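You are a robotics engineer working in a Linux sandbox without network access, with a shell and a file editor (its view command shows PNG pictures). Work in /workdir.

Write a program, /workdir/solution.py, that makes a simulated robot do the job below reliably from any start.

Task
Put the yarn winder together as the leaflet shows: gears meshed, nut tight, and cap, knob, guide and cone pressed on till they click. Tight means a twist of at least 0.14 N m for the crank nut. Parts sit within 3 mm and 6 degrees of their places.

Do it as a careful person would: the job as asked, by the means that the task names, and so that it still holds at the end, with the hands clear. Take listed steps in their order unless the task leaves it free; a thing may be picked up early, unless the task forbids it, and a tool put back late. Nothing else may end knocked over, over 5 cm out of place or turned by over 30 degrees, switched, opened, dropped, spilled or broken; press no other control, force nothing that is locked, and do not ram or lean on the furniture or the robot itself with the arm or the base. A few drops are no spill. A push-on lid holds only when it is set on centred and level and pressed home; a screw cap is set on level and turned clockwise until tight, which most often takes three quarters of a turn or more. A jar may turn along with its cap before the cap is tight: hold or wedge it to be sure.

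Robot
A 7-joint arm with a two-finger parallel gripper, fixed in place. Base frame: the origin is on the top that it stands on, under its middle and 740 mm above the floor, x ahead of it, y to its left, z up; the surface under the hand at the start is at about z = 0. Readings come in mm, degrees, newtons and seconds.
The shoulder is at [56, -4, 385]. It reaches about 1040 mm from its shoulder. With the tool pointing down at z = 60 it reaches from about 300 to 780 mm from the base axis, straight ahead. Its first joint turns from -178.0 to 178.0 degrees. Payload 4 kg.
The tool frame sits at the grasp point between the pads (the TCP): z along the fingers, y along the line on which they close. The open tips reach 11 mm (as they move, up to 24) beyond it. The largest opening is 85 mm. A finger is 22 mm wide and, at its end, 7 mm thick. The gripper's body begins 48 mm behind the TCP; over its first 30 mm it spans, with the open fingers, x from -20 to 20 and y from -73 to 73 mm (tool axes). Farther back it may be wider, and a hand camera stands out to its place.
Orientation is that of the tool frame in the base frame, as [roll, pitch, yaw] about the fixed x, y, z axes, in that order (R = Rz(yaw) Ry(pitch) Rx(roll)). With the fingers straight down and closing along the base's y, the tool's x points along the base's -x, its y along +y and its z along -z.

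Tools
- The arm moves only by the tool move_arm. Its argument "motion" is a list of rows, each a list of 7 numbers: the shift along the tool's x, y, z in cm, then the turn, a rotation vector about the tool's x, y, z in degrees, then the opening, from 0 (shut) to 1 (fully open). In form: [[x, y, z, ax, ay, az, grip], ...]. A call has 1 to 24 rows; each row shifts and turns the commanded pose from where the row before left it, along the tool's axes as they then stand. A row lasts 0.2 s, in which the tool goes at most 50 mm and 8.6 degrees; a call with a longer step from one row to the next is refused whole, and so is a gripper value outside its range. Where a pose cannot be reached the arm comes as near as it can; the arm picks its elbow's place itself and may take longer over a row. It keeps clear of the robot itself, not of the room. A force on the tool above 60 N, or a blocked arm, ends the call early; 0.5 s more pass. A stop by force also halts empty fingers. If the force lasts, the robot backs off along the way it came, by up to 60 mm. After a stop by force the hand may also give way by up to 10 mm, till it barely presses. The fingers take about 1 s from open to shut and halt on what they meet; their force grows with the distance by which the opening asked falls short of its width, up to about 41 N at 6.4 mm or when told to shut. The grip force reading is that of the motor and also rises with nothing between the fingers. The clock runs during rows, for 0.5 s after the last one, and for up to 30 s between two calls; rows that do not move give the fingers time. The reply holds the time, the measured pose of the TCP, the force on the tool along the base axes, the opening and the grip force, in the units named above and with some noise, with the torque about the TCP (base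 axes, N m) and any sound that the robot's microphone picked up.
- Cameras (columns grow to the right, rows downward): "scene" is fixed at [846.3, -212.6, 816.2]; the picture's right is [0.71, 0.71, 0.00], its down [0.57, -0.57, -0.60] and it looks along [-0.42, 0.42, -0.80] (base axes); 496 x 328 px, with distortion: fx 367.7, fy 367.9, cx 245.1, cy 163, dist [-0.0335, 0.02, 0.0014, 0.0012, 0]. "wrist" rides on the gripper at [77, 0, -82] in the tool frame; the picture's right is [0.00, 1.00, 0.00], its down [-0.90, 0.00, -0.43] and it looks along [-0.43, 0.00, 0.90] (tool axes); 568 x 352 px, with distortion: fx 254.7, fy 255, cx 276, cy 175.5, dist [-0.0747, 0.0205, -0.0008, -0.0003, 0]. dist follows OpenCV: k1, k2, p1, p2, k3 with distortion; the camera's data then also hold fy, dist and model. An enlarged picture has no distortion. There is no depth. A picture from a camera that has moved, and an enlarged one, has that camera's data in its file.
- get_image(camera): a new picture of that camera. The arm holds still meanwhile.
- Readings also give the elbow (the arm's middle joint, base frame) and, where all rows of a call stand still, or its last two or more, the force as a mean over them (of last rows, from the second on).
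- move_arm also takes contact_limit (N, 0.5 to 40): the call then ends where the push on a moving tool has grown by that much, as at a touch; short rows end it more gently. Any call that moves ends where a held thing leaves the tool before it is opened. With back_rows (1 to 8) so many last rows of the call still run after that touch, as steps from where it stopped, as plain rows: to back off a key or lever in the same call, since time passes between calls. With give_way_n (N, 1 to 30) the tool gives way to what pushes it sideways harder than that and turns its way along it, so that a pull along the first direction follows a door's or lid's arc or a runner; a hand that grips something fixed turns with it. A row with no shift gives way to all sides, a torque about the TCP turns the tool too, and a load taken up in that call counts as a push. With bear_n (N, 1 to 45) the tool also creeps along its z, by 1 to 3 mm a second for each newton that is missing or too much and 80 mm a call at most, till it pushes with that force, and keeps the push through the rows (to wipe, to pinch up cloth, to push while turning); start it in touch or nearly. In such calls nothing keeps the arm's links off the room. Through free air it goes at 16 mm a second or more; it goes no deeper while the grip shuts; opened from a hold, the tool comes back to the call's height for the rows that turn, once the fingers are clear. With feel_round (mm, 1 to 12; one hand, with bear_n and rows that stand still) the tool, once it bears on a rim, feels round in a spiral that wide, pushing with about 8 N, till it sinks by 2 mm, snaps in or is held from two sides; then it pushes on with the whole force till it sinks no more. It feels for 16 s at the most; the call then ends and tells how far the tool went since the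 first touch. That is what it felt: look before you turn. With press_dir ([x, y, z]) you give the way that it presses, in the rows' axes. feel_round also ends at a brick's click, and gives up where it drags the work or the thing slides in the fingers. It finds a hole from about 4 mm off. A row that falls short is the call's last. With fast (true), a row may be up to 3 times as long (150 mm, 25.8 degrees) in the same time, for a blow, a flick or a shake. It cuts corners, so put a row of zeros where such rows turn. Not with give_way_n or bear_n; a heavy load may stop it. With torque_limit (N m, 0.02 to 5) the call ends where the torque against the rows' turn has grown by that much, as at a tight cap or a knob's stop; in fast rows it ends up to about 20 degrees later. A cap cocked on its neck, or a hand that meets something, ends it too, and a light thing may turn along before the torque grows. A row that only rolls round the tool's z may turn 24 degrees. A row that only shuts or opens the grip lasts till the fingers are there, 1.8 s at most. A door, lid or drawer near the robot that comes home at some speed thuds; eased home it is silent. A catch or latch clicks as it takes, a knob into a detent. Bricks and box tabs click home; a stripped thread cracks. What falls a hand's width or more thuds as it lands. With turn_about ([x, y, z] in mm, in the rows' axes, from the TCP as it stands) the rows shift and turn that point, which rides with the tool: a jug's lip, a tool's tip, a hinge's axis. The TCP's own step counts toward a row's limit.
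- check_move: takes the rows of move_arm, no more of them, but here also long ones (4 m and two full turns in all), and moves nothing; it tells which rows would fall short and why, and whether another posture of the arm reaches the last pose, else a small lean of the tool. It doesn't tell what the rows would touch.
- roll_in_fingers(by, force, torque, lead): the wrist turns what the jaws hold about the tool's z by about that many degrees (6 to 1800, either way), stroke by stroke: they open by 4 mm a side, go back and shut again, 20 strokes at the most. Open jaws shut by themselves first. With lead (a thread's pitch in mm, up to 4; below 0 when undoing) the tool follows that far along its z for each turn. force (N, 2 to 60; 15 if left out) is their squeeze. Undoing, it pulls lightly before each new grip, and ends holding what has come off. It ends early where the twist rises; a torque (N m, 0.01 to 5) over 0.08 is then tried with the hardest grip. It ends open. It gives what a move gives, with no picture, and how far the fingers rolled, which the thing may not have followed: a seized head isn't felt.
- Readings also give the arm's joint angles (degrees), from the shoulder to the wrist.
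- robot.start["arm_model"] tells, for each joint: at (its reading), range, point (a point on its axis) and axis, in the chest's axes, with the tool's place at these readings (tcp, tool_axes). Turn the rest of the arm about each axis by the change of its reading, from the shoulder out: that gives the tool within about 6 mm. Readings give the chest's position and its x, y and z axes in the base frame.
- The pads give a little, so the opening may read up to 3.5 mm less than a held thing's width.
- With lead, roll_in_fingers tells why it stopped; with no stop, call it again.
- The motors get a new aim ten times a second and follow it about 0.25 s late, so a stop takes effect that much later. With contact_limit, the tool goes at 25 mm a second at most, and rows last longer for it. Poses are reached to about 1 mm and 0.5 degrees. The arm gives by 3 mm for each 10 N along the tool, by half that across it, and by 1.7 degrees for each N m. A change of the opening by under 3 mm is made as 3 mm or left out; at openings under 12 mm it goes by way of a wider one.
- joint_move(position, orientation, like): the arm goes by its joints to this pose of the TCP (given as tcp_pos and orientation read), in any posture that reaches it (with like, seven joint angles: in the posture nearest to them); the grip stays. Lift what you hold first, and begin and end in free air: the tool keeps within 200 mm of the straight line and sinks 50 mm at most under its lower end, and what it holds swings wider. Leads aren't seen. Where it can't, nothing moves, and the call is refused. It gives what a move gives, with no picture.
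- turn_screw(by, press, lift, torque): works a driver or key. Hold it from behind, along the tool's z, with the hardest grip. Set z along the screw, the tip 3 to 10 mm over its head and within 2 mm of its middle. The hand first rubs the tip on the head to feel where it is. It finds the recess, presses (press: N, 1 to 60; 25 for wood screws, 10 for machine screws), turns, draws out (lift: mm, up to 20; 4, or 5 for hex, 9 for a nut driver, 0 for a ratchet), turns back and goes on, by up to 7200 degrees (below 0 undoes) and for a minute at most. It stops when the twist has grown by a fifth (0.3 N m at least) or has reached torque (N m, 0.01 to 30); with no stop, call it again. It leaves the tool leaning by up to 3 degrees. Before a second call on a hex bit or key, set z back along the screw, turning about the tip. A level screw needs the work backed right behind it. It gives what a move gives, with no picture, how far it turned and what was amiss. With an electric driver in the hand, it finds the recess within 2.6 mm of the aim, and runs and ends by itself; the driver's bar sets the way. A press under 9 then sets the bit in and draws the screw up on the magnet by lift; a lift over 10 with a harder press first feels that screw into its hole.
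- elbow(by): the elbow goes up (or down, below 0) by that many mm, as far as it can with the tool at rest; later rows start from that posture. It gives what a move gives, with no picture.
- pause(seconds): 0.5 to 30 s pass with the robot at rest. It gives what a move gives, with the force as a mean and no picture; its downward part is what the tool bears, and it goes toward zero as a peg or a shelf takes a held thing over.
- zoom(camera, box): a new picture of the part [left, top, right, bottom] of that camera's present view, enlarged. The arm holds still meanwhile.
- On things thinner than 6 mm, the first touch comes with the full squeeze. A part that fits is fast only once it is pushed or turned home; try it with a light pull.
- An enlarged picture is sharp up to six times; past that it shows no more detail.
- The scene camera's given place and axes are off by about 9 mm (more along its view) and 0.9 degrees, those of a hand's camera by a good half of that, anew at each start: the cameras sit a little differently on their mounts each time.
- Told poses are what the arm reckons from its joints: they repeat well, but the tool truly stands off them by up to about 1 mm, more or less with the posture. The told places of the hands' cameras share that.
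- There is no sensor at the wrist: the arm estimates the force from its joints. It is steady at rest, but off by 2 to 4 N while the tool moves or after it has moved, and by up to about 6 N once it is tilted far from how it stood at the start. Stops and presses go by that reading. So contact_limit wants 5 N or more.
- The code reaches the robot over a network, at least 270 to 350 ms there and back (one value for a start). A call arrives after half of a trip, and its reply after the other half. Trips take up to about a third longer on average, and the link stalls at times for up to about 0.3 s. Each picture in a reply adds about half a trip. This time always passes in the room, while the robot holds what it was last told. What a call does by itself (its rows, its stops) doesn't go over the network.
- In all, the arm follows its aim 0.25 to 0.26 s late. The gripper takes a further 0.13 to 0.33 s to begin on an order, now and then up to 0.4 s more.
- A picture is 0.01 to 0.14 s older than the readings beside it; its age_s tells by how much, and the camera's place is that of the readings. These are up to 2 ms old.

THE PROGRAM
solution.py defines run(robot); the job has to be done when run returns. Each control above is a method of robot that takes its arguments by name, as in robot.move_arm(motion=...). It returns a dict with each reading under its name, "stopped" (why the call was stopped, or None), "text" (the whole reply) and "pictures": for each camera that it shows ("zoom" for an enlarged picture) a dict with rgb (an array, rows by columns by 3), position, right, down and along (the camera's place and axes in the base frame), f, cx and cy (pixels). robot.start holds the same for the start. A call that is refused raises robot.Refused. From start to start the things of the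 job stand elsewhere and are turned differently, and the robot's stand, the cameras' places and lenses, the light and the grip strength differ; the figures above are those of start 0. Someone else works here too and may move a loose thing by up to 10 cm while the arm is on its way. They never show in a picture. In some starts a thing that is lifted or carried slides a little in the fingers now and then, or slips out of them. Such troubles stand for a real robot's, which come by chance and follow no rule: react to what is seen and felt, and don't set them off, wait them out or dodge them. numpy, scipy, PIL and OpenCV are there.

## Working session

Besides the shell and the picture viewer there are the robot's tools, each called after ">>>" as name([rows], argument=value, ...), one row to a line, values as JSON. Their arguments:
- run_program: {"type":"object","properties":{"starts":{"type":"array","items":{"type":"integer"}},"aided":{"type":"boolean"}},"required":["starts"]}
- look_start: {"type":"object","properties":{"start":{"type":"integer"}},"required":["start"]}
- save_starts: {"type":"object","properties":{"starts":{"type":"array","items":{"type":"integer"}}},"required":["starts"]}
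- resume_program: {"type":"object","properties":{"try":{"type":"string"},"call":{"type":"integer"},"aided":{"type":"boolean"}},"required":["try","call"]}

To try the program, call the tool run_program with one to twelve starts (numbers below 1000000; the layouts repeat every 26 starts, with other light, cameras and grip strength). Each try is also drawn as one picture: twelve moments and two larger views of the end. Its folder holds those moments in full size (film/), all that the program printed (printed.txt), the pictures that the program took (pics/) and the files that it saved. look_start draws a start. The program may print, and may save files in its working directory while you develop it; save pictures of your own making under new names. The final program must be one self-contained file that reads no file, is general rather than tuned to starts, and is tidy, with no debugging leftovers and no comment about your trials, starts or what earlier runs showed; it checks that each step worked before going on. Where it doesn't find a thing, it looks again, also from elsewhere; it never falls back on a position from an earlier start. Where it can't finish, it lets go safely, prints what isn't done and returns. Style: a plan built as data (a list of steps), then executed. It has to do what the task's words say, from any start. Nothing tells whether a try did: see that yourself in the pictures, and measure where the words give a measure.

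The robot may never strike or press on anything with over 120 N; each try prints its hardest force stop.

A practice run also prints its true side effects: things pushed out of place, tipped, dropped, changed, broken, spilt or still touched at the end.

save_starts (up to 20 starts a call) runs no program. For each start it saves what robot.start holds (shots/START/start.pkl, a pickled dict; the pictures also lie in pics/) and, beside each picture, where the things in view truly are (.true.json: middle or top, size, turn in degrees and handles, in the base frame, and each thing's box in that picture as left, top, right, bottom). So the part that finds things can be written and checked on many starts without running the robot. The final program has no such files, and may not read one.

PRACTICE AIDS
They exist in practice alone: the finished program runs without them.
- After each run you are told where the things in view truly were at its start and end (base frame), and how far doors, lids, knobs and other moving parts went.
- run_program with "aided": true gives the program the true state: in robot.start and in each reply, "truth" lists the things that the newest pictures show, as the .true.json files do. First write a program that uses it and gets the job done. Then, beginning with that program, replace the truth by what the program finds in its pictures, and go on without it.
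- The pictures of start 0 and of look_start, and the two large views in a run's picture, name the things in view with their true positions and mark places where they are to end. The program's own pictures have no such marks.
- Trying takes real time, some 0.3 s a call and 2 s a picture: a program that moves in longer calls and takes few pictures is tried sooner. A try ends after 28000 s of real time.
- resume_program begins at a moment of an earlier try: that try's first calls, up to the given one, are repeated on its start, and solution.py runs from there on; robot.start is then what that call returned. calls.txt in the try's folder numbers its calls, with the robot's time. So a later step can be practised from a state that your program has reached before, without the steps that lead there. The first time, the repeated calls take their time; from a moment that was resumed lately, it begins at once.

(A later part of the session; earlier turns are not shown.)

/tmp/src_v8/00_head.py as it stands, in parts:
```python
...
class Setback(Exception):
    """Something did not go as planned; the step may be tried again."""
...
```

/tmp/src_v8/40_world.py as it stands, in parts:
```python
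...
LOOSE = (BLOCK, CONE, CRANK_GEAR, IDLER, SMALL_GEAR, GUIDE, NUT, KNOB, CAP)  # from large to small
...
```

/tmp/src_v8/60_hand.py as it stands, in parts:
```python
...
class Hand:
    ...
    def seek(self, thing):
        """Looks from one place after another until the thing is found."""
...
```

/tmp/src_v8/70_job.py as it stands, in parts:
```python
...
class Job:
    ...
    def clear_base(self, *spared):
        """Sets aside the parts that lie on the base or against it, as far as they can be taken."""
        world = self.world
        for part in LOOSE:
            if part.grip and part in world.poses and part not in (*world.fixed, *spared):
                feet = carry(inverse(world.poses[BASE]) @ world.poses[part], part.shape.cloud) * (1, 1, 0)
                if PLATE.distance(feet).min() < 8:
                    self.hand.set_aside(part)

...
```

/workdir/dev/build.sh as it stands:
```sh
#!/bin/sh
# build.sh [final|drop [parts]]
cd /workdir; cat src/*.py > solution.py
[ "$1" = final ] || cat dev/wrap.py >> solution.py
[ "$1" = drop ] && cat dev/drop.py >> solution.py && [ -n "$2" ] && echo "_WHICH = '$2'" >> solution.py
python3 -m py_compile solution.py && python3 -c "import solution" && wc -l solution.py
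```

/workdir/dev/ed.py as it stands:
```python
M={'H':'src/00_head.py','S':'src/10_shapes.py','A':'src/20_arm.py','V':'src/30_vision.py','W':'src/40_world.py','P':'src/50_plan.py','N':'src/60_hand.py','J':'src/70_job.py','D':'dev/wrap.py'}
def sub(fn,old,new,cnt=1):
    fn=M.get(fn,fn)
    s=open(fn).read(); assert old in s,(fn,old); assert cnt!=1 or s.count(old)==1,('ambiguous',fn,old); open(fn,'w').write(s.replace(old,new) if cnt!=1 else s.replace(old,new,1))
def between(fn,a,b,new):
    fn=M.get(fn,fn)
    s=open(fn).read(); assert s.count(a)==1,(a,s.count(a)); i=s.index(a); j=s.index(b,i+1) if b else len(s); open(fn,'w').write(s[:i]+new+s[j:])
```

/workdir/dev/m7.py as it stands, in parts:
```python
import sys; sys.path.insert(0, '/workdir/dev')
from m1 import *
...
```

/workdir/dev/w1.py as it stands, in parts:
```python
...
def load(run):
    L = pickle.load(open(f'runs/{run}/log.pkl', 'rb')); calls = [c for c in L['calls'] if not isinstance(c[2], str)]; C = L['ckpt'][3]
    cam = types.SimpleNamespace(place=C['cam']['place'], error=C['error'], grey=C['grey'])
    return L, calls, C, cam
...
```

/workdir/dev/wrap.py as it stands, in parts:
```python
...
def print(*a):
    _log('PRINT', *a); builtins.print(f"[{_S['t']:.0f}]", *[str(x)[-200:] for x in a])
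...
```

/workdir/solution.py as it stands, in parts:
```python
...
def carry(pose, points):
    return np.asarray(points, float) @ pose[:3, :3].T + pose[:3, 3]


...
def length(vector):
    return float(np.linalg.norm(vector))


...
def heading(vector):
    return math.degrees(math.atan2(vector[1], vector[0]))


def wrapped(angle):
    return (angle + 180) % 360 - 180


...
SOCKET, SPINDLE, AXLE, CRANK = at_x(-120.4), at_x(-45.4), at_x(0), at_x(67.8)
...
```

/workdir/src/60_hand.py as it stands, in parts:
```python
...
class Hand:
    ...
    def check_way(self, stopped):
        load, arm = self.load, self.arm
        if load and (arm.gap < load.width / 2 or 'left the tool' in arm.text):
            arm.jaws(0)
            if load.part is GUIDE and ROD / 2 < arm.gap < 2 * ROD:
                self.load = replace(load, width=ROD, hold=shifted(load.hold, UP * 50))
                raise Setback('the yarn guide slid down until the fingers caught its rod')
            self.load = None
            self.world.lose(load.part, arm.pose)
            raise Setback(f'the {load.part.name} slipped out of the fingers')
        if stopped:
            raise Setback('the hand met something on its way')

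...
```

```bash
cd /workdir && cat > /tmp/st.py <<'EOF'
import glob, re, collections
turns = collections.Counter(); heights = []
for f in sorted(glob.glob('runs/0[3-7]*/log.txt')):
    step = None; n = None
    for l in open(f):
        if '=====' in l: step = l.split('=====')[1].split(' cpu')[0].strip(); n = None
        if step and 'gear' in step:
            if 'threaded' in l: n = 0
            elif n is not None and "'bear_n': 6" in l: n += 1
            elif n is not None and 'let go at' in l:
                z = float(l.split('in base')[1].strip(' []\n').split()[-1]) - 18
                turns[step, n] += 1; heights.append((round(z, 1), n, f[5:-8], step)); n = None
            elif n is not None and 'PRINT' in l:
                turns[step, 'fail%d' % n] += 1; print(f, l.strip()); n = None
for k in sorted(turns, key=str): print(k, turns[k])
print(sorted(heights)[-12:]); print(sorted(heights)[:5])
EOF
python /tmp/st.py; sed -n 196,224p src/10_shapes.py
```

```text
runs/070_start1143/log.txt [ 438.0 #224] PRINT mesh the crank gear: the crank gear does not mesh
('mesh the crank gear', 'fail6') 1
('mesh the crank gear', 0) 74
('mesh the crank gear', 1) 36
('mesh the crank gear', 6) 7
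('mesh the idler gear', 0) 93
('mesh the idler gear', 1) 27
('mesh the idler gear', 6) 2
('put on the small gear', 0) 130
('put on the small gear', 6) 2
[(1.4, 0, '070_start1143', 'put on the small gear'), (1.5, 6, '049_start286', 'mesh the crank gear'), (1.8, 6, '066_start593', 'put on the small gear'), (2.8, 6, '050_start364', 'mesh the crank gear'), (2.8, 6, '066_start601', 'mesh the crank gear'), (3.4, 6, '031_start153', 'mesh the idler gear'), (3.5, 6, '047_start1038', 'mesh the crank gear'), (3.7, 6, '037_start208', 'mesh the crank gear'), (3.8, 6, '033_start174', 'put on the small gear'), (4.0, 6, '031_start156', 'mesh the idler gear'), (4.2, 6, '044_start244', 'mesh the crank gear'), (4.9, 6, '049_start272', 'mesh the crank gear')]
[(-2.4, 0, '070_start1153', 'put on the small gear'), (-2.0, 0, '049_start291', 'put on the small gear'), (-1.7, 0, '049_start272', 'put on the small gear'), (-1.5, 0, '031_start154', 'put on the small gear'), (-1.1, 1, '034_start183', 'mesh the crank gear')]
PLATE = box((-137.7, 116.8), (-37.5, 37.5), (0, 16))
TABS = [box((x - 12, x + 12), (side * 36, side * 59.5), (0, 3)) for x in (-84.5, 70) for side in (-1, 1)]
BASE_SHAPE = Shape(
    [Lathe(WASHER + pin(4, 18, 50), SPINDLE), Lathe(WASHER + pin(5, 18, 52.5), AXLE),
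     Lathe(WASHER + [(5, 18), (5, 42)] + pin(2.95, 42, 56), CRANK),
     Lathe([(0, 16), (10.9, 16), (10.9, 36), (6.2, 36), (4.7, 34.5), (4.7, 18), (0, 18)], SOCKET),
     Slab(PLATE, 3.5)],
    [PLATE, *TABS, drum(4, 16, 50, SPINDLE), drum(5, 16, 52.5, AXLE), drum(5, 16, 42, CRANK),
     drum(3, 42, 56, CRANK), drum(11, 16, 36, SOCKET)], step=4)

LANDMARKS = np.vstack([PLATE.corners[4:], [(-120.4, 0, 36), (-45.4, 0, 50), (0, 0, 52.5), (67.8, 0, 56)]])

BLOCK_BODY = box((-75, 75), (-40, 40), (0, 20))
BLOCK_HOLES = [frame((x, 0, 4)) for x in (-49.5, 49.5)]
BLOCK_SHAPE = Shape([Slab(BLOCK_BODY)], [BLOCK_BODY, drum(5, 20, 33, at_x(-35)), drum(5, 20, 33, at_x(35))], step=4)

# The leaflet's frame lies under the middle of its lower edge; it leans back towards +y.
LEAFLET_SHAPE = Shape([], [box((-212, 212), (0, 297), (-3, 0), frame(axes=turn(63.5, 0, 0))),
                           box((-212, 212), (0, 195), (0, 3)), box((-212, 212), (135, 195), (0, 265))], step=6)

CRANK_PIN = frame((28, 0, 10))
BARREL = frame((0, 0, 24), turn(0, 22, 0))
PIGTAIL = np.array([(8.8 * math.sin(a), 0.88 * a, 120.3 - 8.8 * math.cos(a)) for a in np.linspace(0.15, 7.5, 40)])

SMALL_GEAR_SHAPE = Shape(
    [Lathe([(0, 0), (14.9, 0), (14.9, 10), (9.5, 10), (9.5, 40)] + pin(5, 40, 54), lowest_edge=8)],
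    [drum(19.5, 0, 10), drum(9.5, 10, 40), drum(5, 40, 54)])
IDLER_SHAPE = wheel(24.9, 9.5)
CRANK_GEAR_SHAPE = wheel(37.2, 10.8, drum(3.5, 0, 16, CRANK_PIN))
```

```bash
cd /workdir && cat > /tmp/e2.py <<'EOF'
import sys; sys.path.insert(0, '/workdir/dev')
from ed import *
sub('J', '''        """Sets aside the parts that lie on the base or against it, as far as they can be taken."""
        world = self.world
        for part in LOOSE:
            if part.grip and part in world.poses and part not in (*world.fixed, *spared):
                feet''', '''        """Finds parts that were dropped, and sets aside those on the base or against it, if they can be taken."""
        world = self.world
        for part in LOOSE:
            if part.grip and part not in (*world.fixed, *spared):
                if part not in world.poses:
                    self.hand.seek(part)
                feet''')
sub('N', "raise Setback('the hand met something on its way')", "raise Setback('the hand was stopped on its way')")
EOF
python /tmp/e2.py && grep -n "on its way\|poses.pop\|del self.world\|del world" src/*.py; dev/build.sh
```

```text
src/60_hand.py:48:            raise Setback('the hand was stopped on its way')
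src/60_hand.py:128:        pose = self.world.poses.pop(part)
2244 solution.py
```

>>> run_program(starts=[1153], aided=true)

```text
start 1153: the program ran to its end; ended at 775 s after 308 calls; force stops 0; side effects: none; picture: runs/071_start1153/film.png
truly, at the start (base frame, mm): small gear middle [486.0, 392.0, 27.0], turned 96.0 degrees; idler gear middle [266.0, 420.0, 12.0], turned -121.0 degrees; crank gear middle [387.0, 46.0, 13.0], turned -154.0 degrees; crank nut middle [568.0, 431.0, 8.0], turned 87.0 degrees; axle cap middle [725.0, 269.0, 8.0], turned -106.0 degrees; crank knob middle [689.0, 390.0, 9.0], turned -38.0 degrees; yarn guide middle [887.0, 357.0, 69.0], turned -3.0 degrees; winding cone middle [662.0, 202.0, 38.0], turned -55.0 degrees; flower painting middle [65.0, 405.0, 60.0], turned 0.0 degrees; ledge peg middle [119.0, 285.0, 25.0], turned 0.0 degrees; ledge peg middle [71.0, 285.0, 25.0], turned 0.0 degrees; peg stand middle [95.0, 285.0, 13.0], turned 0.0 degrees; slotted block middle [65.0, 405.0, 10.0], turned 0.0 degrees; brass nut middle [125.0, 200.0, 8.0], turned 180.0 degrees; brass nut middle [65.0, 200.0, 8.0], turned 180.0 degrees; canvas clamp middle [-16.0, 250.0, 11.0], turned 90.0 degrees
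truly, at the end (base frame, mm): small gear middle [530.0, 295.0, 45.0], turned 80.0 degrees; idler gear middle [576.0, 294.0, 30.0], turned -173.0 degrees; crank gear middle [643.0, 295.0, 31.0], turned -42.0 degrees; crank nut middle [643.0, 295.0, 50.0], turned 88.0 degrees; axle cap middle [576.0, 295.0, 51.0], turned -91.0 degrees; crank knob middle [664.0, 276.0, 48.0], turned -89.0 degrees; yarn guide middle [455.0, 295.0, 82.0], turned 3.0 degrees; winding cone middle [530.0, 299.0, 114.0], turned -90.0 degrees; leaflet middle [570.0, 573.0, 133.0], turned 0.0 degrees; peg block middle [837.0, 360.0, 17.0], turned -3.0 degrees
END 775
```

```bash
cd /workdir && dev/build.sh final; diff solution.py /tmp/final_v8.py; grep -n "PRINT\|look for\|recognise winding\|TAKE\|=====" runs/071_start1153/log.txt | sed -n 1,45p | cut -c1-190
```

```text
2137 solution.py
1609c1609
<             raise Setback('the hand was stopped on its way')
---
>             raise Setback('the hand met something on its way')
1860c1860
<         """Finds parts that were dropped, and sets aside those on the base or against it, if they can be taken."""
---
>         """Sets aside the parts that lie on the base or against it, as far as they can be taken."""
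1863,1865c1863
<             if part.grip and part not in (*world.fixed, *spared):
<                 if part not in world.poses:
<                     self.hand.seek(part)
---
>             if part.grip and part in world.poses and part not in (*world.fixed, *spared):
1:[   0.0 #0] ===== survey the table cpu 0
12:[  13.7 #8] ===== calibrate the camera cpu 12
27:[  56.6 #28] ===== find the parts cpu 18
28:[  56.6 #30] recognise winding cone [487.8 374.   34.4] none
29:[  56.6 #31] recognise winding cone [622.7 192.7  34.4] s=0.65 sup=119 at [660.6 201.7  39.5] tilt 87.6 err [-1.4 -0.3  1.5] ttilt 88
36:[  56.6 #37] look for peg block [ 564.7 -168.4   10. ] 340
42:[  81.3 #43] look for peg block [838.6 352.   10. ] 340
49:[  91.3 #51] look for crank gear [389.1  45.2   5. ] 340
54:[ 102.8 #56] ===== put on the small gear cpu 24
56:[ 102.8 #56] look for winding cone [660.6 201.7  39.5] 230.0
60:[ 110.3 #60] recognise winding cone [660.6 201.7  39.5] s=0.68 sup=133 at [661.9 202.4  39.7] tilt 88.9 err [-0.1  0.4  1.7] ttilt 88
61:[ 110.3 #61] TAKE winding cone cost 108 width 35 tilts 35 35 to [633.5  37.9  40.5] hold [ 1.9 -4.8 50.8]
83:[ 151.9 #80] look for small gear [485.5 391.4  27.2] 230.0
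88:[ 159.2 #85] TAKE small gear cost 2 width 19 tilts 0 0 to [530.  294.2  18. ] hold [ 0.   0.  42.2]
107:[ 187.1 #101] ===== mesh the idler gear cpu 32
109:[ 187.1 #101] look for idler gear [265.6 420.1  12. ] 230.0
113:[ 193.3 #105] TAKE idler gear cost 22 width 19 tilts 0 0 to [575.4 294.2  18. ] hold [ 0.   0.  36.7]
134:[ 226.3 #123] ===== mesh the crank gear cpu 34
136:[ 226.3 #123] look for crank gear [386.6  45.4  13. ] 230.0
140:[ 231.9 #127] TAKE crank gear cost 18 width 21.6 tilts 0 0 to [643.2 294.1  18. ] hold [ 0.   0.  36.6]
160:[ 266.3 #144] ===== put on the nut cpu 35
162:[ 266.3 #144] look for crank nut [567.4 431.4   7.5] 230.0
166:[ 271.7 #148] TAKE crank nut cost 11 width 26 tilts 0 0 to [643.2 294.1  48.7] hold [ 0.   0.  26.4]
186:[ 298.8 #165] ===== tighten the nut cpu 37
199:[ 507.0 #177] ===== press on the cap cpu 38
201:[ 507.0 #177] look for axle cap [724.6 267.8   7.5] 230.0
205:[ 514.5 #181] TAKE axle cap cost 27 width 18 tilts 18 18 to [575.4 294.2  43.2] hold [-3.4  0.9 28.7]
226:[ 548.1 #199] ===== press on the knob cpu 39
227:[ 548.1 #199] look for crank gear [643.2 294.1  31. ] 230.0
231:[ 555.0 #202] look for crank knob [689.  389.7   8.4] 230.0
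235:[ 559.2 #206] TAKE crank knob cost 99 width 40 tilts 10 5 to [493.6 104.8   8.5] hold [-17.2  -3.   20. ]
253:[ 594.6 #221] look for crank knob [488.2 124.1   9.2] 230.0
257:[ 600.0 #225] TAKE crank knob cost 43 width 17 tilts 26 63 to [662.8 274.1  28. ] hold [-19.2  -5.1  34.8]
281:[ 643.3 #246] ===== press in the guide cpu 45
283:[ 643.3 #246] look for yarn guide [887.6 357.9  69.4] 230.0
288:[ 650.1 #252] TAKE yarn guide cost -5 width 16 tilts 53 54 to [455.  294.3  16.7] hold [-12.8  -3.4  50.2]
314:[ 697.1 #275] ===== press on the cone cpu 47
316:[ 697.1 #275] look for winding cone [616.   92.   40.6] 230.0
323:[ 711.9 #282] recognise winding cone [616.   92.   40.6] s=0.65 sup=130 at [612.2  90.1  39.7] tilt 87.9 err [ 0.2 -0.9  1.7] ttilt 88
324:[ 711.9 #283] TAKE winding cone cost 31 width 35 tilts 44 45 to [530.  294.2  58. ] hold [ 3.4 -4.5 53.1]
348:[ 758.2 #304] look for base [564.9 294.2  28. ] 380
```

```bash
cd /workdir && ls dev | tr '\n' ' '; grep -l "_RESUME" dev/*; cat dev/resume.py 2>/dev/null; sed -n 68,73p runs/070_start1153/calls.txt
```

```text
askew.py b1.py build.sh c1.py c2.py c3.py c4.py c5.py c6.py chk.py d1.py d10.py d2.py d3.py d4.py d5.py d6.py d7.py d8.py d9.py drop.py e1.py e2.py e3.py e4.py ed.py fit0.py g1.py g10.py g11.py g12.py g13.py g14.py g2.py g3.py g4.py g5.py g6.py g7.py g8.py g9.py h1.py h2.py h3.py k1.py k2.py k3.py k4.py k5.py k6.py k7.py k8.py k9.py kin0.py lib0.py m1.py m2.py m3.py m4.py m5.py m6.py m7.py mont.py near.py near2.py near3.py near4.py near5.py near6.py near7.py o.py plate.py plate2.py q1.py q2.py resume.py resume2.py s1.py sheet.py t_hand.py under.py v1.py v10.py v11.py v12.py v13.py v2.py v3.py v4.py v5.py v6.py v7.py v8.py v9.py w1.py wrap.py x1.py x2.py x3.py dev/resume.py
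dev/resume2.py
dev/wrap.py
# resume.py TRY 'title part' ['stop title part'] [CALL 'lost part'] : builds solution.py that resumes there; prints the call number
import sys,pickle,zlib,base64,os,numpy as np
os.system('dev/build.sh')
s=open('solution.py').read()
if sys.argv[1]!='-':
    D=pickle.load(open(f'runs/{sys.argv[1]}/log.pkl','rb')); C=[c for c in D['ckpt'] if sys.argv[2] in c['title']][0]
    if len(sys.argv)>4:
        n=C['call']=int(sys.argv[4]); r=[c for c in D['calls'] if not isinstance(c[2],str)][n-1-D['ckpt'][0]['call']][2]; nm=sys.argv[5]
        C['readings']={k:v for k,v in r.items() if k!='pictures'}; C.pop('aim'); C['opening']=0.0; del C['poses'][nm]; C['doubted'].append(nm); C['fallen'].append(nm); C['last'][nm]=np.array(r['tcp_pos'])*(1,1,0)
    s=s.replace('_RESUME = None','_RESUME = '+repr(base64.b64encode(zlib.compress(pickle.dumps(C))).decode())); print(C['title'],'call',C['call'])
if len(sys.argv)>3: s=s.replace('_STOP = None',f'_STOP = {sys.argv[3]!r}')
if os.environ.get('PRE'): s+=open(os.environ['PRE']).read()
open('solution.py','w').write(s)
68 132.0 s move_arm
69 133.3 s move_arm
70 136.3 s joint_move
71 137.3 s move_arm
72 138.9 s joint_move
73 142.3 s joint_move
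```

```bash
cd /workdir && python dev/resume.py 070_start1153 'small gear' 'idler' 71 'winding cone'
```

```text
2244 solution.py
put on the small gear call 71
```

>>> resume_program(try="070_start1153", call=71, aided=true)

```text
start 1153: the program ran to its end; ended at 227 s after 49 calls; force stops 0; side effects: none; picture: runs/072_start1153/film.png
truly, at the start (base frame, mm): small gear middle [486.0, 392.0, 27.0], turned 96.0 degrees; idler gear middle [266.0, 420.0, 12.0], turned -121.0 degrees; crank gear middle [387.0, 46.0, 13.0], turned -154.0 degrees; crank nut middle [568.0, 431.0, 8.0], turned 87.0 degrees; axle cap middle [725.0, 269.0, 8.0], turned -106.0 degrees; crank knob middle [689.0, 390.0, 9.0], turned -38.0 degrees; yarn guide middle [887.0, 357.0, 69.0], turned -3.0 degrees; winding cone middle [662.0, 202.0, 38.0], turned -55.0 degrees; flower painting middle [65.0, 405.0, 60.0], turned 0.0 degrees; ledge peg middle [119.0, 285.0, 25.0], turned 0.0 degrees; ledge peg middle [71.0, 285.0, 25.0], turned 0.0 degrees; peg stand middle [95.0, 285.0, 13.0], turned 0.0 degrees; slotted block middle [65.0, 405.0, 10.0], turned 0.0 degrees; brass nut middle [125.0, 200.0, 8.0], turned 180.0 degrees; brass nut middle [65.0, 200.0, 8.0], turned 180.0 degrees; canvas clamp middle [-16.0, 250.0, 11.0], turned 90.0 degrees
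truly, at the end (base frame, mm): small gear middle [530.0, 295.0, 45.0], turned 77.0 degrees; idler gear middle [576.0, 295.0, 30.0], turned -173.0 degrees; crank gear middle [387.0, 46.0, 13.0], turned -154.0 degrees; crank nut middle [568.0, 431.0, 8.0], turned 87.0 degrees; axle cap middle [725.0, 269.0, 8.0], turned -106.0 degrees; crank knob middle [689.0, 390.0, 9.0], turned -38.0 degrees; yarn guide middle [887.0, 357.0, 69.0], turned -3.0 degrees; winding cone middle [684.0, 128.0, 36.0], turned -100.0 degrees; leaflet middle [570.0, 573.0, 133.0], turned 0.0 degrees; peg block middle [837.0, 360.0, 17.0], turned -3.0 degrees
END 226
```

```bash
cd /workdir && dev/build.sh final; grep "PRINT\|look for\|recognise winding\|TAKE\|=====\|CRED" runs/072*/log.txt | sed -n 1,45p | cut -c1-190
```

```text
2137 solution.py
[   0.0 #71] ===== put on the small gear cpu 0
[   0.0 #71] look for winding cone [680.8 129.3   0. ] 340
[ 139.1 #72] look for winding cone [680.8 129.3   0. ] 340
[ 143.2 #76] recognise winding cone [650.7 150.8  34.4] s=0.60 sup=125 at [683.5 128.6  37.6] tilt 91.6 err [-0.5  0.6  1.6] ttilt 94
[ 143.2 #76] look for small gear [485.6 391.5  27.2] 230.0
[ 149.1 #80] TAKE small gear cost 2 width 19 tilts 0 0 to [530.1 294.2  18. ] hold [ 0.   0.  42.2]
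[ 178.0 #96] ===== mesh the idler gear cpu 4
[ 178.0 #96] look for idler gear [265.9 420.1  12. ] 230.0
[ 185.8 #100] TAKE idler gear cost 21 width 19 tilts 0 0 to [575.5 294.1  18. ] hold [ 0.   0.  36.7]
[ 218.7 #118] look for base [565.  294.1  28. ] 380
```

```bash
cd /workdir && cp solution.py /tmp/final_v9.py && rm -rf /tmp/src_v9 && cp -r src /tmp/src_v9; sed -n 1,40p solution.py; awk 'length > 120' solution.py; grep -n -i "truth\|open(\|pickle\|debug\|trial\|todo\|print(\|sleep" solution.py; grep -n "#" solution.py | grep -v "# ---"; python -m pyflakes solution.py 2>&1 | head
```

```text
"""Puts the yarn winder together as its leaflet shows.

The hand camera surveys the table and is calibrated on the winder's base. Each part is then found
by its colour, measured by fitting its outline, taken with a grasp that is planned clear of
everything else, and fitted by feel. Lengths are in mm, angles in degrees and forces in N; a pose
is a 4 x 4 matrix in the robot's base frame.
"""
import contextlib
import functools
import itertools
import math
from dataclasses import dataclass, field, replace

import cv2
import numpy as np
from scipy import fft, ndimage, optimize
from scipy.sparse import csgraph
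from scipy.spatial.transform import Rotation

UP = np.array([0.0, 0.0, 1.0])


class Setback(Exception):
    """Something did not go as planned; the step may be tried again."""


# ------------------------------------------------------------------------------------- geometry

def frame(place=(0, 0, 0), axes=None):
    pose = np.eye(4)
    pose[:3, 3] = place
    if axes is not None:
        pose[:3, :3] = axes
    return pose


def turn(*vector):
    """The rotation matrix of a rotation vector given in degrees."""
    return cv2.Rodrigues(np.radians(np.array(vector, float)))[0]

2087:                print(f'{step.title}: {setback}')
2135:            print('Not done:', ', '.join(step.title for step in PLAN[done:]))
298:# The base's frame lies on the table under the idler's axle; its x points to the crank's axle.
317:# The leaflet's frame lies under the middle of its lower edge; it leans back towards +y.
344:# The robot's stand: a deck that overhangs the table, and its foot, the arm's column and the camera mast.
916:LOOSE = (BLOCK, CONE, CRANK_GEAR, IDLER, SMALL_GEAR, GUIDE, NUT, KNOB, CAP)  # from large to small
python3.13: No module named pyflakes
```

>>> run_program(starts=[1154,1155,1156,1157,1158,1159,1160,1161,1162,1163,1166,1167])

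```text
start 1154: the program ran to its end; ended at 881 s after 339 calls; force stops 0; side effects: none; picture: runs/073_start1154/film.png
truly, at the start (base frame, mm): small gear middle [341.0, 127.0, 27.0], turned 86.0 degrees; crank gear middle [431.0, 142.0, 13.0], turned 20.0 degrees; crank nut middle [615.0, 128.0, 8.0], turned -161.0 degrees; axle cap middle [402.0, 412.0, 8.0], turned -130.0 degrees; crank knob middle [732.0, 111.0, 9.0], turned -58.0 degrees; yarn guide middle [716.0, 374.0, 69.0], turned -6.0 degrees; winding cone middle [609.0, 199.0, 38.0], turned 97.0 degrees; peg block middle [667.0, 379.0, 17.0], turned -6.0 degrees
truly, at the end (base frame, mm): small gear middle [380.0, 295.0, 45.0], turned 100.0 degrees; idler gear middle [425.0, 295.0, 30.0], turned 106.0 degrees; crank gear middle [493.0, 295.0, 31.0], turned -42.0 degrees; crank nut middle [493.0, 295.0, 50.0], turned -131.0 degrees; axle cap middle [426.0, 295.0, 51.0], turned -130.0 degrees; crank knob middle [514.0, 276.0, 48.0], turned -131.0 degrees; yarn guide middle [305.0, 295.0, 82.0], turned -1.0 degrees; winding cone middle [379.0, 299.0, 114.0], turned -71.0 degrees; leaflet middle [413.0, 570.0, 133.0], turned 0.0 degrees; peg block middle [667.0, 379.0, 17.0], turned -6.0 degrees
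mesh the crank gear: the crank gear slipped out of the fingers

start 1155: the program ran to its end; ended at 798 s after 313 calls; force stops 0; side effects: none; picture: runs/073_start1155/film.png
truly, at the start (base frame, mm): small gear middle [283.0, 139.0, 27.0], turned -5.0 degrees; idler gear middle [127.0, 474.0, 12.0], turned 4.0 degrees; crank gear middle [304.0, 404.0, 13.0], turned -108.0 degrees; crank nut middle [581.0, 201.0, 8.0], turned -165.0 degrees; axle cap middle [695.0, 91.0, 8.0], turned -72.0 degrees; crank knob middle [477.0, 423.0, 9.0], turned -94.0 degrees; yarn guide middle [759.0, 293.0, 69.0], turned -17.0 degrees; winding cone middle [386.0, 101.0, 39.0], turned 159.0 degrees
truly, at the end (base frame, mm): small gear middle [380.0, 295.0, 45.0], turned -1.0 degrees; idler gear middle [426.0, 295.0, 30.0], turned 6.0 degrees; crank gear middle [493.0, 295.0, 31.0], turned -41.0 degrees; crank nut middle [493.0, 295.0, 50.0], turned -150.0 degrees; axle cap middle [426.0, 295.0, 51.0], turned -29.0 degrees; crank knob middle [514.0, 277.0, 48.0], turned -58.0 degrees; yarn guide middle [305.0, 295.0, 82.0], turned 0.0 degrees; winding cone middle [376.0, 296.0, 114.0], turned -14.0 degrees; leaflet middle [420.0, 574.0, 133.0], turned 0.0 degrees; peg block middle [711.0, 307.0, 17.0], turned -17.0 degrees
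mesh the crank gear: the crank gear slipped out of the fingers

start 1156: the program ran to its end; ended at 812 s after 312 calls; force stops 0; side effects: none; picture: runs/073_start1156/film.png
truly, at the start (base frame, mm): small gear middle [200.0, 221.0, 27.0], turned 152.0 degrees; idler gear middle [295.0, 400.0, 12.0], turned -98.0 degrees; crank gear middle [505.0, 123.0, 13.0], turned 86.0 degrees; crank nut middle [581.0, 341.0, 8.0], turned -68.0 degrees; axle cap middle [757.0, 117.0, 8.0], turned 133.0 degrees; crank knob middle [823.0, 165.0, 9.0], turned -131.0 degrees; yarn guide middle [851.0, 306.0, 69.0], turned -2.0 degrees; winding cone middle [689.0, 107.0, 39.0], turned -178.0 degrees
truly, at the end (base frame, mm): small gear middle [530.0, 245.0, 45.0], turned 113.0 degrees; idler gear middle [575.0, 245.0, 30.0], turned -111.0 degrees; crank gear middle [643.0, 245.0, 31.0], turned -41.0 degrees; crank nut middle [643.0, 245.0, 50.0], turned -83.0 degrees; axle cap middle [575.0, 245.0, 51.0], turned 134.0 degrees; crank knob middle [664.0, 227.0, 48.0], turned 140.0 degrees; yarn guide middle [455.0, 245.0, 82.0], turned 0.0 degrees; winding cone middle [527.0, 248.0, 114.0], turned -55.0 degrees; leaflet middle [568.0, 491.0, 133.0], turned -3.0 degrees; peg block middle [801.0, 308.0, 17.0], turned -2.0 degrees
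mesh the crank gear: the crank gear slipped out of the fingers

start 1157: the program ran to its end; ended at 895 s after 369 calls; force stops 0; side effects: none; picture: runs/073_start1157/film.png
truly, at the start (base frame, mm): small gear middle [349.0, -122.0, 27.0], turned 26.0 degrees; idler gear middle [300.0, -29.0, 12.0], turned -2.0 degrees; crank gear middle [415.0, 56.0, 13.0], turned 169.0 degrees; crank nut middle [650.0, -392.0, 8.0], turned 176.0 degrees; axle cap middle [619.0, -311.0, 8.0], turned 65.0 degrees; crank knob middle [691.0, -160.0, 9.0], turned -114.0 degrees; yarn guide middle [810.0, -348.0, 69.0], turned -47.0 degrees; winding cone middle [473.0, -124.0, 37.0], turned -165.0 degrees; leaflet middle [738.0, 73.0, 133.0], turned -45.0 degrees
truly, at the end (base frame, mm): small gear middle [513.0, -95.0, 45.0], turned 12.0 degrees; idler gear middle [545.0, -127.0, 30.0], turned 74.0 degrees; crank gear middle [593.0, -175.0, 31.0], turned -86.0 degrees; crank nut middle [593.0, -176.0, 50.0], turned 161.0 degrees; axle cap middle [545.0, -128.0, 51.0], turned 92.0 degrees; crank knob middle [595.0, -203.0, 48.0], turned -107.0 degrees; yarn guide middle [460.0, -42.0, 82.0], turned -50.0 degrees; winding cone middle [516.0, -99.0, 114.0], turned 136.0 degrees; leaflet middle [738.0, 73.0, 133.0], turned -45.0 degrees; peg block middle [776.0, -313.0, 17.0], turned -47.0 degrees
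mesh the idler gear: the idler gear slipped out of the fingers
mesh the idler gear: the fingers did not close on the idler gear
mesh the crank gear: the crank gear slipped out of the fingers
mesh the crank gear: the crank gear slipped out of the fingers

start 1158: the program ran to its end; ended at 850 s after 333 calls; force stops 0; side effects: none; picture: runs/073_start1158/film.png
truly, at the start (base frame, mm): small gear middle [182.0, 364.0, 27.0], turned 27.0 degrees; idler gear middle [457.0, 174.0, 12.0], turned -73.0 degrees; crank gear middle [185.0, 223.0, 13.0], turned -151.0 degrees; crank nut middle [716.0, 142.0, 8.0], turned 123.0 degrees; axle cap middle [284.0, 171.0, 8.0], turned 102.0 degrees; crank knob middle [546.0, 197.0, 9.0], turned 25.0 degrees; yarn guide middle [788.0, 319.0, 69.0], turned 6.0 degrees; winding cone middle [548.0, 318.0, 28.0], turned -179.0 degrees; leaflet middle [345.0, 552.0, 133.0], turned 1.0 degrees
truly, at the end (base frame, mm): small gear middle [380.0, 295.0, 45.0], turned 27.0 degrees; idler gear middle [426.0, 295.0, 30.0], turned -76.0 degrees; crank gear middle [493.0, 295.0, 31.0], turned -42.0 degrees; crank nut middle [493.0, 295.0, 50.0], turned 108.0 degrees; axle cap middle [426.0, 295.0, 51.0], turned 76.0 degrees; crank knob middle [514.0, 276.0, 48.0], turned -55.0 degrees; yarn guide middle [305.0, 295.0, 82.0], turned -1.0 degrees; winding cone middle [377.0, 292.0, 114.0], turned 43.0 degrees; leaflet middle [345.0, 552.0, 133.0], turned 1.0 degrees; peg block middle [739.0, 313.0, 17.0], turned 6.0 degrees

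start 1159: the program ran to its end; ended at 799 s after 319 calls; force stops 0; side effects: none; picture: runs/073_start1159/film.png
truly, at the start (base frame, mm): small gear middle [201.0, 451.0, 27.0], turned 102.0 degrees; idler gear middle [261.0, 337.0, 12.0], turned -66.0 degrees; crank gear middle [361.0, 121.0, 13.0], turned -29.0 degrees; crank nut middle [564.0, 180.0, 8.0], turned -130.0 degrees; axle cap middle [659.0, 391.0, 8.0], turned 147.0 degrees; crank knob middle [667.0, 229.0, 9.0], turned -60.0 degrees; yarn guide middle [858.0, 374.0, 69.0], turned 24.0 degrees; winding cone middle [688.0, 347.0, 33.0], turned 164.0 degrees; leaflet middle [571.0, 543.0, 133.0], turned -1.0 degrees
truly, at the end (base frame, mm): small gear middle [480.0, 295.0, 45.0], turned 53.0 degrees; idler gear middle [525.0, 295.0, 30.0], turned -77.0 degrees; crank gear middle [593.0, 295.0, 31.0], turned -40.0 degrees; crank nut middle [593.0, 295.0, 50.0], turned -117.0 degrees; axle cap middle [525.0, 295.0, 51.0], turned 147.0 degrees; crank knob middle [614.0, 277.0, 48.0], turned -70.0 degrees; yarn guide middle [405.0, 295.0, 82.0], turned 0.0 degrees; winding cone middle [482.0, 299.0, 114.0], turned -109.0 degrees; leaflet middle [571.0, 543.0, 133.0], turned -1.0 degrees; peg block middle [813.0, 354.0, 17.0], turned 24.0 degrees
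mesh the crank gear: the fingers did not close on the crank gear

start 1160: the program ran to its end; ended at 808 s after 322 calls; force stops 0; side effects: none; picture: runs/073_start1160/film.png
truly, at the start (base frame, mm): small gear middle [196.0, 367.0, 27.0], turned -177.0 degrees; idler gear middle [280.0, 415.0, 12.0], turned -166.0 degrees; crank gear middle [227.0, 176.0, 13.0], turned -24.0 degrees; crank nut middle [380.0, 188.0, 8.0], turned 136.0 degrees; axle cap middle [554.0, 205.0, 8.0], turned 95.0 degrees; crank knob middle [509.0, 180.0, 9.0], turned 42.0 degrees; yarn guide middle [754.0, 352.0, 69.0], turned 0.0 degrees; winding cone middle [791.0, 95.0, 36.0], turned 90.0 degrees; leaflet middle [470.0, 574.0, 133.0], turned 0.0 degrees; peg block middle [705.0, 351.0, 17.0], turned 0.0 degrees
truly, at the end (base frame, mm): small gear middle [430.0, 295.0, 45.0], turned -176.0 degrees; idler gear middle [475.0, 295.0, 30.0], turned -156.0 degrees; crank gear middle [543.0, 295.0, 31.0], turned -43.0 degrees; crank nut middle [543.0, 295.0, 50.0], turned 122.0 degrees; axle cap middle [476.0, 295.0, 51.0], turned 95.0 degrees; crank knob middle [564.0, 276.0, 48.0], turned -60.0 degrees; yarn guide middle [355.0, 295.0, 82.0], turned 0.0 degrees; winding cone middle [434.0, 296.0, 114.0], turned -163.0 degrees; peg block middle [704.0, 351.0, 17.0], turned 0.0 degrees; leaflet middle [470.0, 574.0, 133.0], turned 0.0 degrees

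start 1161: the program ran to its end; ended at 802 s after 306 calls; force stops 0; side effects: none; picture: runs/073_start1161/film.png
truly, at the start (base frame, mm): small gear middle [557.0, 43.0, 27.0], turned 92.0 degrees; idler gear middle [277.0, -85.0, 12.0], turned 78.0 degrees; crank gear middle [413.0, -164.0, 13.0], turned 33.0 degrees; crank nut middle [625.0, -82.0, 8.0], turned -32.0 degrees; axle cap middle [623.0, -305.0, 8.0], turned 102.0 degrees; crank knob middle [601.0, -147.0, 9.0], turned -51.0 degrees; yarn guide middle [766.0, -247.0, 69.0], turned -29.0 degrees; winding cone middle [467.0, -200.0, 39.0], turned 105.0 degrees; leaflet middle [667.0, 144.0, 133.0], turned -45.0 degrees
truly, at the end (base frame, mm): small gear middle [442.0, -25.0, 45.0], turned 74.0 degrees; idler gear middle [474.0, -57.0, 30.0], turned 164.0 degrees; crank gear middle [522.0, -105.0, 31.0], turned -80.0 degrees; crank nut middle [522.0, -105.0, 50.0], turned -31.0 degrees; axle cap middle [474.0, -57.0, 51.0], turned 176.0 degrees; crank knob middle [527.0, -132.0, 48.0], turned 113.0 degrees; yarn guide middle [389.0, 29.0, 82.0], turned -45.0 degrees; winding cone middle [439.0, -28.0, 114.0], turned 46.0 degrees; leaflet middle [667.0, 144.0, 133.0], turned -45.0 degrees; peg block middle [722.0, -223.0, 17.0], turned -29.0 degrees

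start 1162: the program ran to its end; ended at 957 s after 388 calls; force stops 0; side effects: none; picture: runs/073_start1162/film.png
truly, at the start (base frame, mm): small gear middle [228.0, 308.0, 27.0], turned 111.0 degrees; idler gear middle [464.0, 187.0, 12.0], turned 64.0 degrees; crank gear middle [353.0, 162.0, 13.0], turned 107.0 degrees; crank nut middle [681.0, 144.0, 8.0], turned -178.0 degrees; axle cap middle [589.0, 142.0, 8.0], turned -176.0 degrees; crank knob middle [514.0, 61.0, 9.0], turned -99.0 degrees; yarn guide middle [811.0, 359.0, 69.0], turned 10.0 degrees; winding cone middle [653.0, 270.0, 41.0], turned 54.0 degrees
truly, at the end (base frame, mm): small gear middle [480.0, 295.0, 45.0], turned 110.0 degrees; idler gear middle [526.0, 294.0, 30.0], turned 83.0 degrees; crank gear middle [594.0, 295.0, 31.0], turned -38.0 degrees; crank nut middle [593.0, 295.0, 50.0], turned -163.0 degrees; axle cap middle [526.0, 295.0, 51.0], turned -144.0 degrees; crank knob middle [616.0, 278.0, 48.0], turned -63.0 degrees; yarn guide middle [405.0, 295.0, 82.0], turned 0.0 degrees; winding cone middle [484.0, 292.0, 114.0], turned 146.0 degrees; leaflet middle [594.0, 537.0, 133.0], turned 0.0 degrees; peg block middle [762.0, 350.0, 17.0], turned 10.0 degrees
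press on the knob: the crank knob slipped out of the fingers
press on the cone: the winding cone does not click

start 1163: the program ran to its end; ended at 894 s after 341 calls; force stops 0; side effects: none; picture: runs/073_start1163/film.png
truly, at the start (base frame, mm): small gear middle [353.0, 305.0, 27.0], turned -100.0 degrees; idler gear middle [154.0, 239.0, 12.0], turned -27.0 degrees; crank gear middle [435.0, 58.0, 13.0], turned -113.0 degrees; crank nut middle [590.0, 75.0, 8.0], turned -180.0 degrees; axle cap middle [575.0, 332.0, 8.0], turned -163.0 degrees; crank knob middle [484.0, 168.0, 9.0], turned 173.0 degrees; yarn guide middle [872.0, 310.0, 69.0], turned -2.0 degrees; winding cone middle [771.0, 189.0, 33.0], turned -138.0 degrees
truly, at the end (base frame, mm): idler gear middle [526.0, 244.0, 30.0], turned -68.0 degrees; crank gear middle [593.0, 245.0, 31.0], turned -35.0 degrees; crank nut middle [593.0, 245.0, 50.0], turned -165.0 degrees; axle cap middle [525.0, 245.0, 51.0], turned -161.0 degrees; crank knob middle [616.0, 229.0, 48.0], turned 124.0 degrees; yarn guide middle [405.0, 245.0, 82.0], turned 1.0 degrees; winding cone middle [482.0, 248.0, 114.0], turned -123.0 degrees; leaflet middle [519.0, 516.0, 133.0], turned -2.0 degrees; peg block middle [822.0, 311.0, 17.0], turned -2.0 degrees
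mesh the idler gear: the fingers did not close on the idler gear

start 1166: the program ran to its end; ended at 765 s after 301 calls; force stops 0; side effects: none; picture: runs/073_start1166/film.png
truly, at the start (base frame, mm): small gear middle [449.0, 222.0, 27.0], turned -70.0 degrees; idler gear middle [164.0, 317.0, 12.0], turned 100.0 degrees; crank gear middle [294.0, 174.0, 13.0], turned -175.0 degrees; crank nut middle [375.0, 176.0, 8.0], turned 81.0 degrees; axle cap middle [667.0, 51.0, 8.0], turned -83.0 degrees; crank knob middle [424.0, 129.0, 9.0], turned -63.0 degrees; yarn guide middle [799.0, 363.0, 69.0], turned 5.0 degrees; winding cone middle [530.0, 345.0, 41.0], turned -133.0 degrees; leaflet middle [496.0, 551.0, 133.0], turned 0.0 degrees
truly, at the end (base frame, mm): small gear middle [430.0, 295.0, 45.0], turned -53.0 degrees; idler gear middle [475.0, 295.0, 30.0], turned 40.0 degrees; crank gear middle [543.0, 295.0, 31.0], turned -42.0 degrees; crank nut middle [543.0, 295.0, 50.0], turned 96.0 degrees; axle cap middle [475.0, 295.0, 51.0], turned -70.0 degrees; crank knob middle [564.0, 277.0, 48.0], turned -58.0 degrees; yarn guide middle [355.0, 295.0, 82.0], turned 0.0 degrees; winding cone middle [434.0, 296.0, 114.0], turned -166.0 degrees; leaflet middle [496.0, 551.0, 133.0], turned 0.0 degrees; peg block middle [750.0, 358.0, 17.0], turned 5.0 degrees

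start 1167: the program ran to its end; ended at 954 s after 382 calls; force stops 0; side effects: none; picture: runs/073_start1167/film.png
truly, at the start (base frame, mm): small gear middle [629.0, -42.0, 27.0], turned 100.0 degrees; idler gear middle [278.0, -170.0, 12.0], turned -77.0 degrees; crank gear middle [314.0, 123.0, 13.0], turned 173.0 degrees; crank nut middle [707.0, -380.0, 8.0], turned 129.0 degrees; axle cap middle [798.0, -116.0, 8.0], turned -23.0 degrees; crank knob middle [696.0, -101.0, 9.0], turned -11.0 degrees; yarn guide middle [721.0, -265.0, 69.0], turned -45.0 degrees; winding cone middle [543.0, -257.0, 39.0], turned 4.0 degrees; peg block middle [685.0, -231.0, 17.0], turned -45.0 degrees
truly, at the end (base frame, mm): small gear middle [442.0, -25.0, 45.0], turned 84.0 degrees; idler gear middle [474.0, -57.0, 30.0], turned -72.0 degrees; crank gear middle [522.0, -105.0, 31.0], turned -86.0 degrees; crank nut middle [522.0, -105.0, 50.0], turned -170.0 degrees; axle cap middle [474.0, -57.0, 51.0], turned 22.0 degrees; crank knob middle [524.0, -133.0, 48.0], turned -141.0 degrees; yarn guide middle [389.0, 29.0, 82.0], turned -45.0 degrees; winding cone middle [444.0, -21.0, 114.0], turned -120.0 degrees; leaflet middle [667.0, 144.0, 133.0], turned -45.0 degrees; peg block middle [686.0, -231.0, 17.0], turned -45.0 degrees
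press in the guide: the yarn guide slid down until the fingers caught its rod
press on the cone: the winding cone slipped out of the fingers
```

```bash
cd /workdir && grep -n "def swivel" -A28 src/50_plan.py && cat > /tmp/gy.py <<'EOF'
import glob, pickle, numpy as np, sys
sys.path.insert(0, '/workdir')
from solution import *
rows = []
for f in sorted(glob.glob('runs/0[4-7]*/log.pkl')):
    try: D = pickle.load(open(f, 'rb'))
    except Exception as e: continue
    if not D.get('ckpt') or not D['truth']: continue
    off = D['ckpt'][0]['call']
    calls = [c for c in D['calls'] if not isinstance(c[2], str)]
    ck = [c for c in D['ckpt'] if 'guide' in c['title']]
    if not ck or not any('cone' in c['title'] for c in D['ckpt']): continue
    base = ck[0]['poses']['base']; b = heading(base[:3, 0]); sock = carry(base @ SOCKET, np.zeros(3))
    end = [c for c in D['ckpt'] if 'cone' in c['title']][0]['call']
    fits = [x for x in D['fits'] if x[1] == 'yarn guide' and ck[0]['call'] < x[0] <= end and x[2] is not None and length(x[2][:2, 3] - sock[:2]) < 6]
    def truth(n):
        for k in range(n - 1 - off, -1, -1):
            t = [t for t in calls[k][2].get('truth', None) or [] if t['name'] == 'yarn guide']
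            if t: return t[0]
    if not fits: continue
    final = D['truth']['yarn guide']
    key = [k for k in final if 'turn' in k or 'yaw' in k][0]
    s = ' '.join(f"[{wrapped(heading(x[2][:3, 0]) - b):.1f} true {wrapped(truth(x[0])[key] - b):.0f}]" for x in fits)
    rows.append((abs(wrapped(final[key] - b)), f[5:-8], wrapped(final[key] - b), s))
rows.sort(reverse=True)
print(len(rows), np.histogram([r[0] for r in rows], [0, .5, 1.5, 2.5, 3.5, 4.5, 5.5, 99])[0])
for r in rows[:16]: print(r[1], f'{r[2]:.1f}', r[3])
EOF
timeout 560 python /tmp/gy.py
```

```text
162:def swivel(part, pose, angle, holds, room):
163-    """The transfer that turns the part where it stands by as much of the angle as the hand can sweep."""
164-    if not len(holds.poses):
165-        raise Setback(f'there is no way to turn the {part.name}')
166-    shares = np.linspace(0, 1, 11)
167-    targets = np.array([spun(pose, np.clip(angle, -175, 175) * share) for share in shares])
168-    poses = (targets @ holds.poses[:, None]).reshape(-1, 4, 4)
169-    costs = strain(poses)
170-    costs[np.isfinite(costs)] += crowding(poses[np.isfinite(costs)], holds.width + PLAY, room)
171-    costs, joints = costs.reshape(-1, len(shares)), joints_for(poses).reshape(-1, len(shares), 7)
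172-    costs[:, 1:][np.abs(np.diff(joints, axis=1)).max(2) > 45] = np.inf
173-    costs = holds.costs[:, None] + np.maximum.accumulate(costs, 1) + 200 * (1 - shares)
174-    hold, target = divmod(costs.argmin(), len(shares))
175-    return Transfer(part, holds.width, holds.poses[hold], pose, targets[target], costs.min())
176-
177-
178-def parking(part, near, room):
179-    """Poses in which the part can be left on free table and taken up again easily, and their costs."""
180-    spots = grid(16, SHOULDER[:2] - (300, 700), (1000, 1400)).reshape(-1, 3)
181-    spare, headroom = room.space(spots) - part.shape.radius, room.space(spots, 200)
182-    reach = np.linalg.norm(spots - SHOULDER * (1, 1, 0), axis=1)
183-    costs = (0.03 * np.linalg.norm(spots - near, axis=1) + 0.4 * np.maximum(80 - spare, 0)
184-             + 0.12 * np.maximum(290 - headroom, 0) + 0.3 * np.maximum(np.abs(reach - 490) - 80, 0))
185-    costs[spare < 25] = np.inf
186-    targets, wishes = [], []
187-    for _ in range(4):
188-        spot, cost = spots[costs.argmin()], costs.min()
189-        costs[np.linalg.norm(spots - spot, axis=1) < 150] = np.inf
190-        for tilt in part.grip.tilts:
28 [13 14  0  0  1  0  0]
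061_start570 -3.9 [3.3 true 0] [3.3 true 0]
044_start258 1.3 [0.0 true -1] [0.0 true -1]
044_start256 -1.3 [-0.3 true -1] [-0.3 true -1]
044_start243 -1.2 [0.5 true -0] [0.5 true -0]
066_start593 -1.1 [-1.5 true -3] [-1.5 true -3]
044_start241 -1.1 [121.3 true 121] [121.3 true 121] [-5.5 true -6] [-5.5 true -6]
044_start248 -1.1 [-40.4 true -40] [-40.4 true -40] [-0.4 true -1] [-0.4 true -1]
044_start255 0.9 [-1.0 true -1] [-1.0 true -1]
070_start1148 -0.9 [-44.3 true -44] [-44.3 true -44] [-0.3 true -1] [-0.3 true -1]
061_start587 -0.9 [0.1 true -1] [0.1 true -1]
066_start590 0.7 [0.5 true -0] [0.5 true -0]
061_start562 -0.6 [1.2 true 1] [1.2 true 1]
044_start257 -0.6 [0.7 true 0] [0.6 true 0]
070_start1143 0.5 [79.0 true 78] [79.0 true 78] [-3.1 true -3] [-3.1 true -3]
066_start611 0.5 [1.1 true 1] [1.1 true 1]
044_start240 0.5 [0.3 true 0] [0.3 true 0]
```

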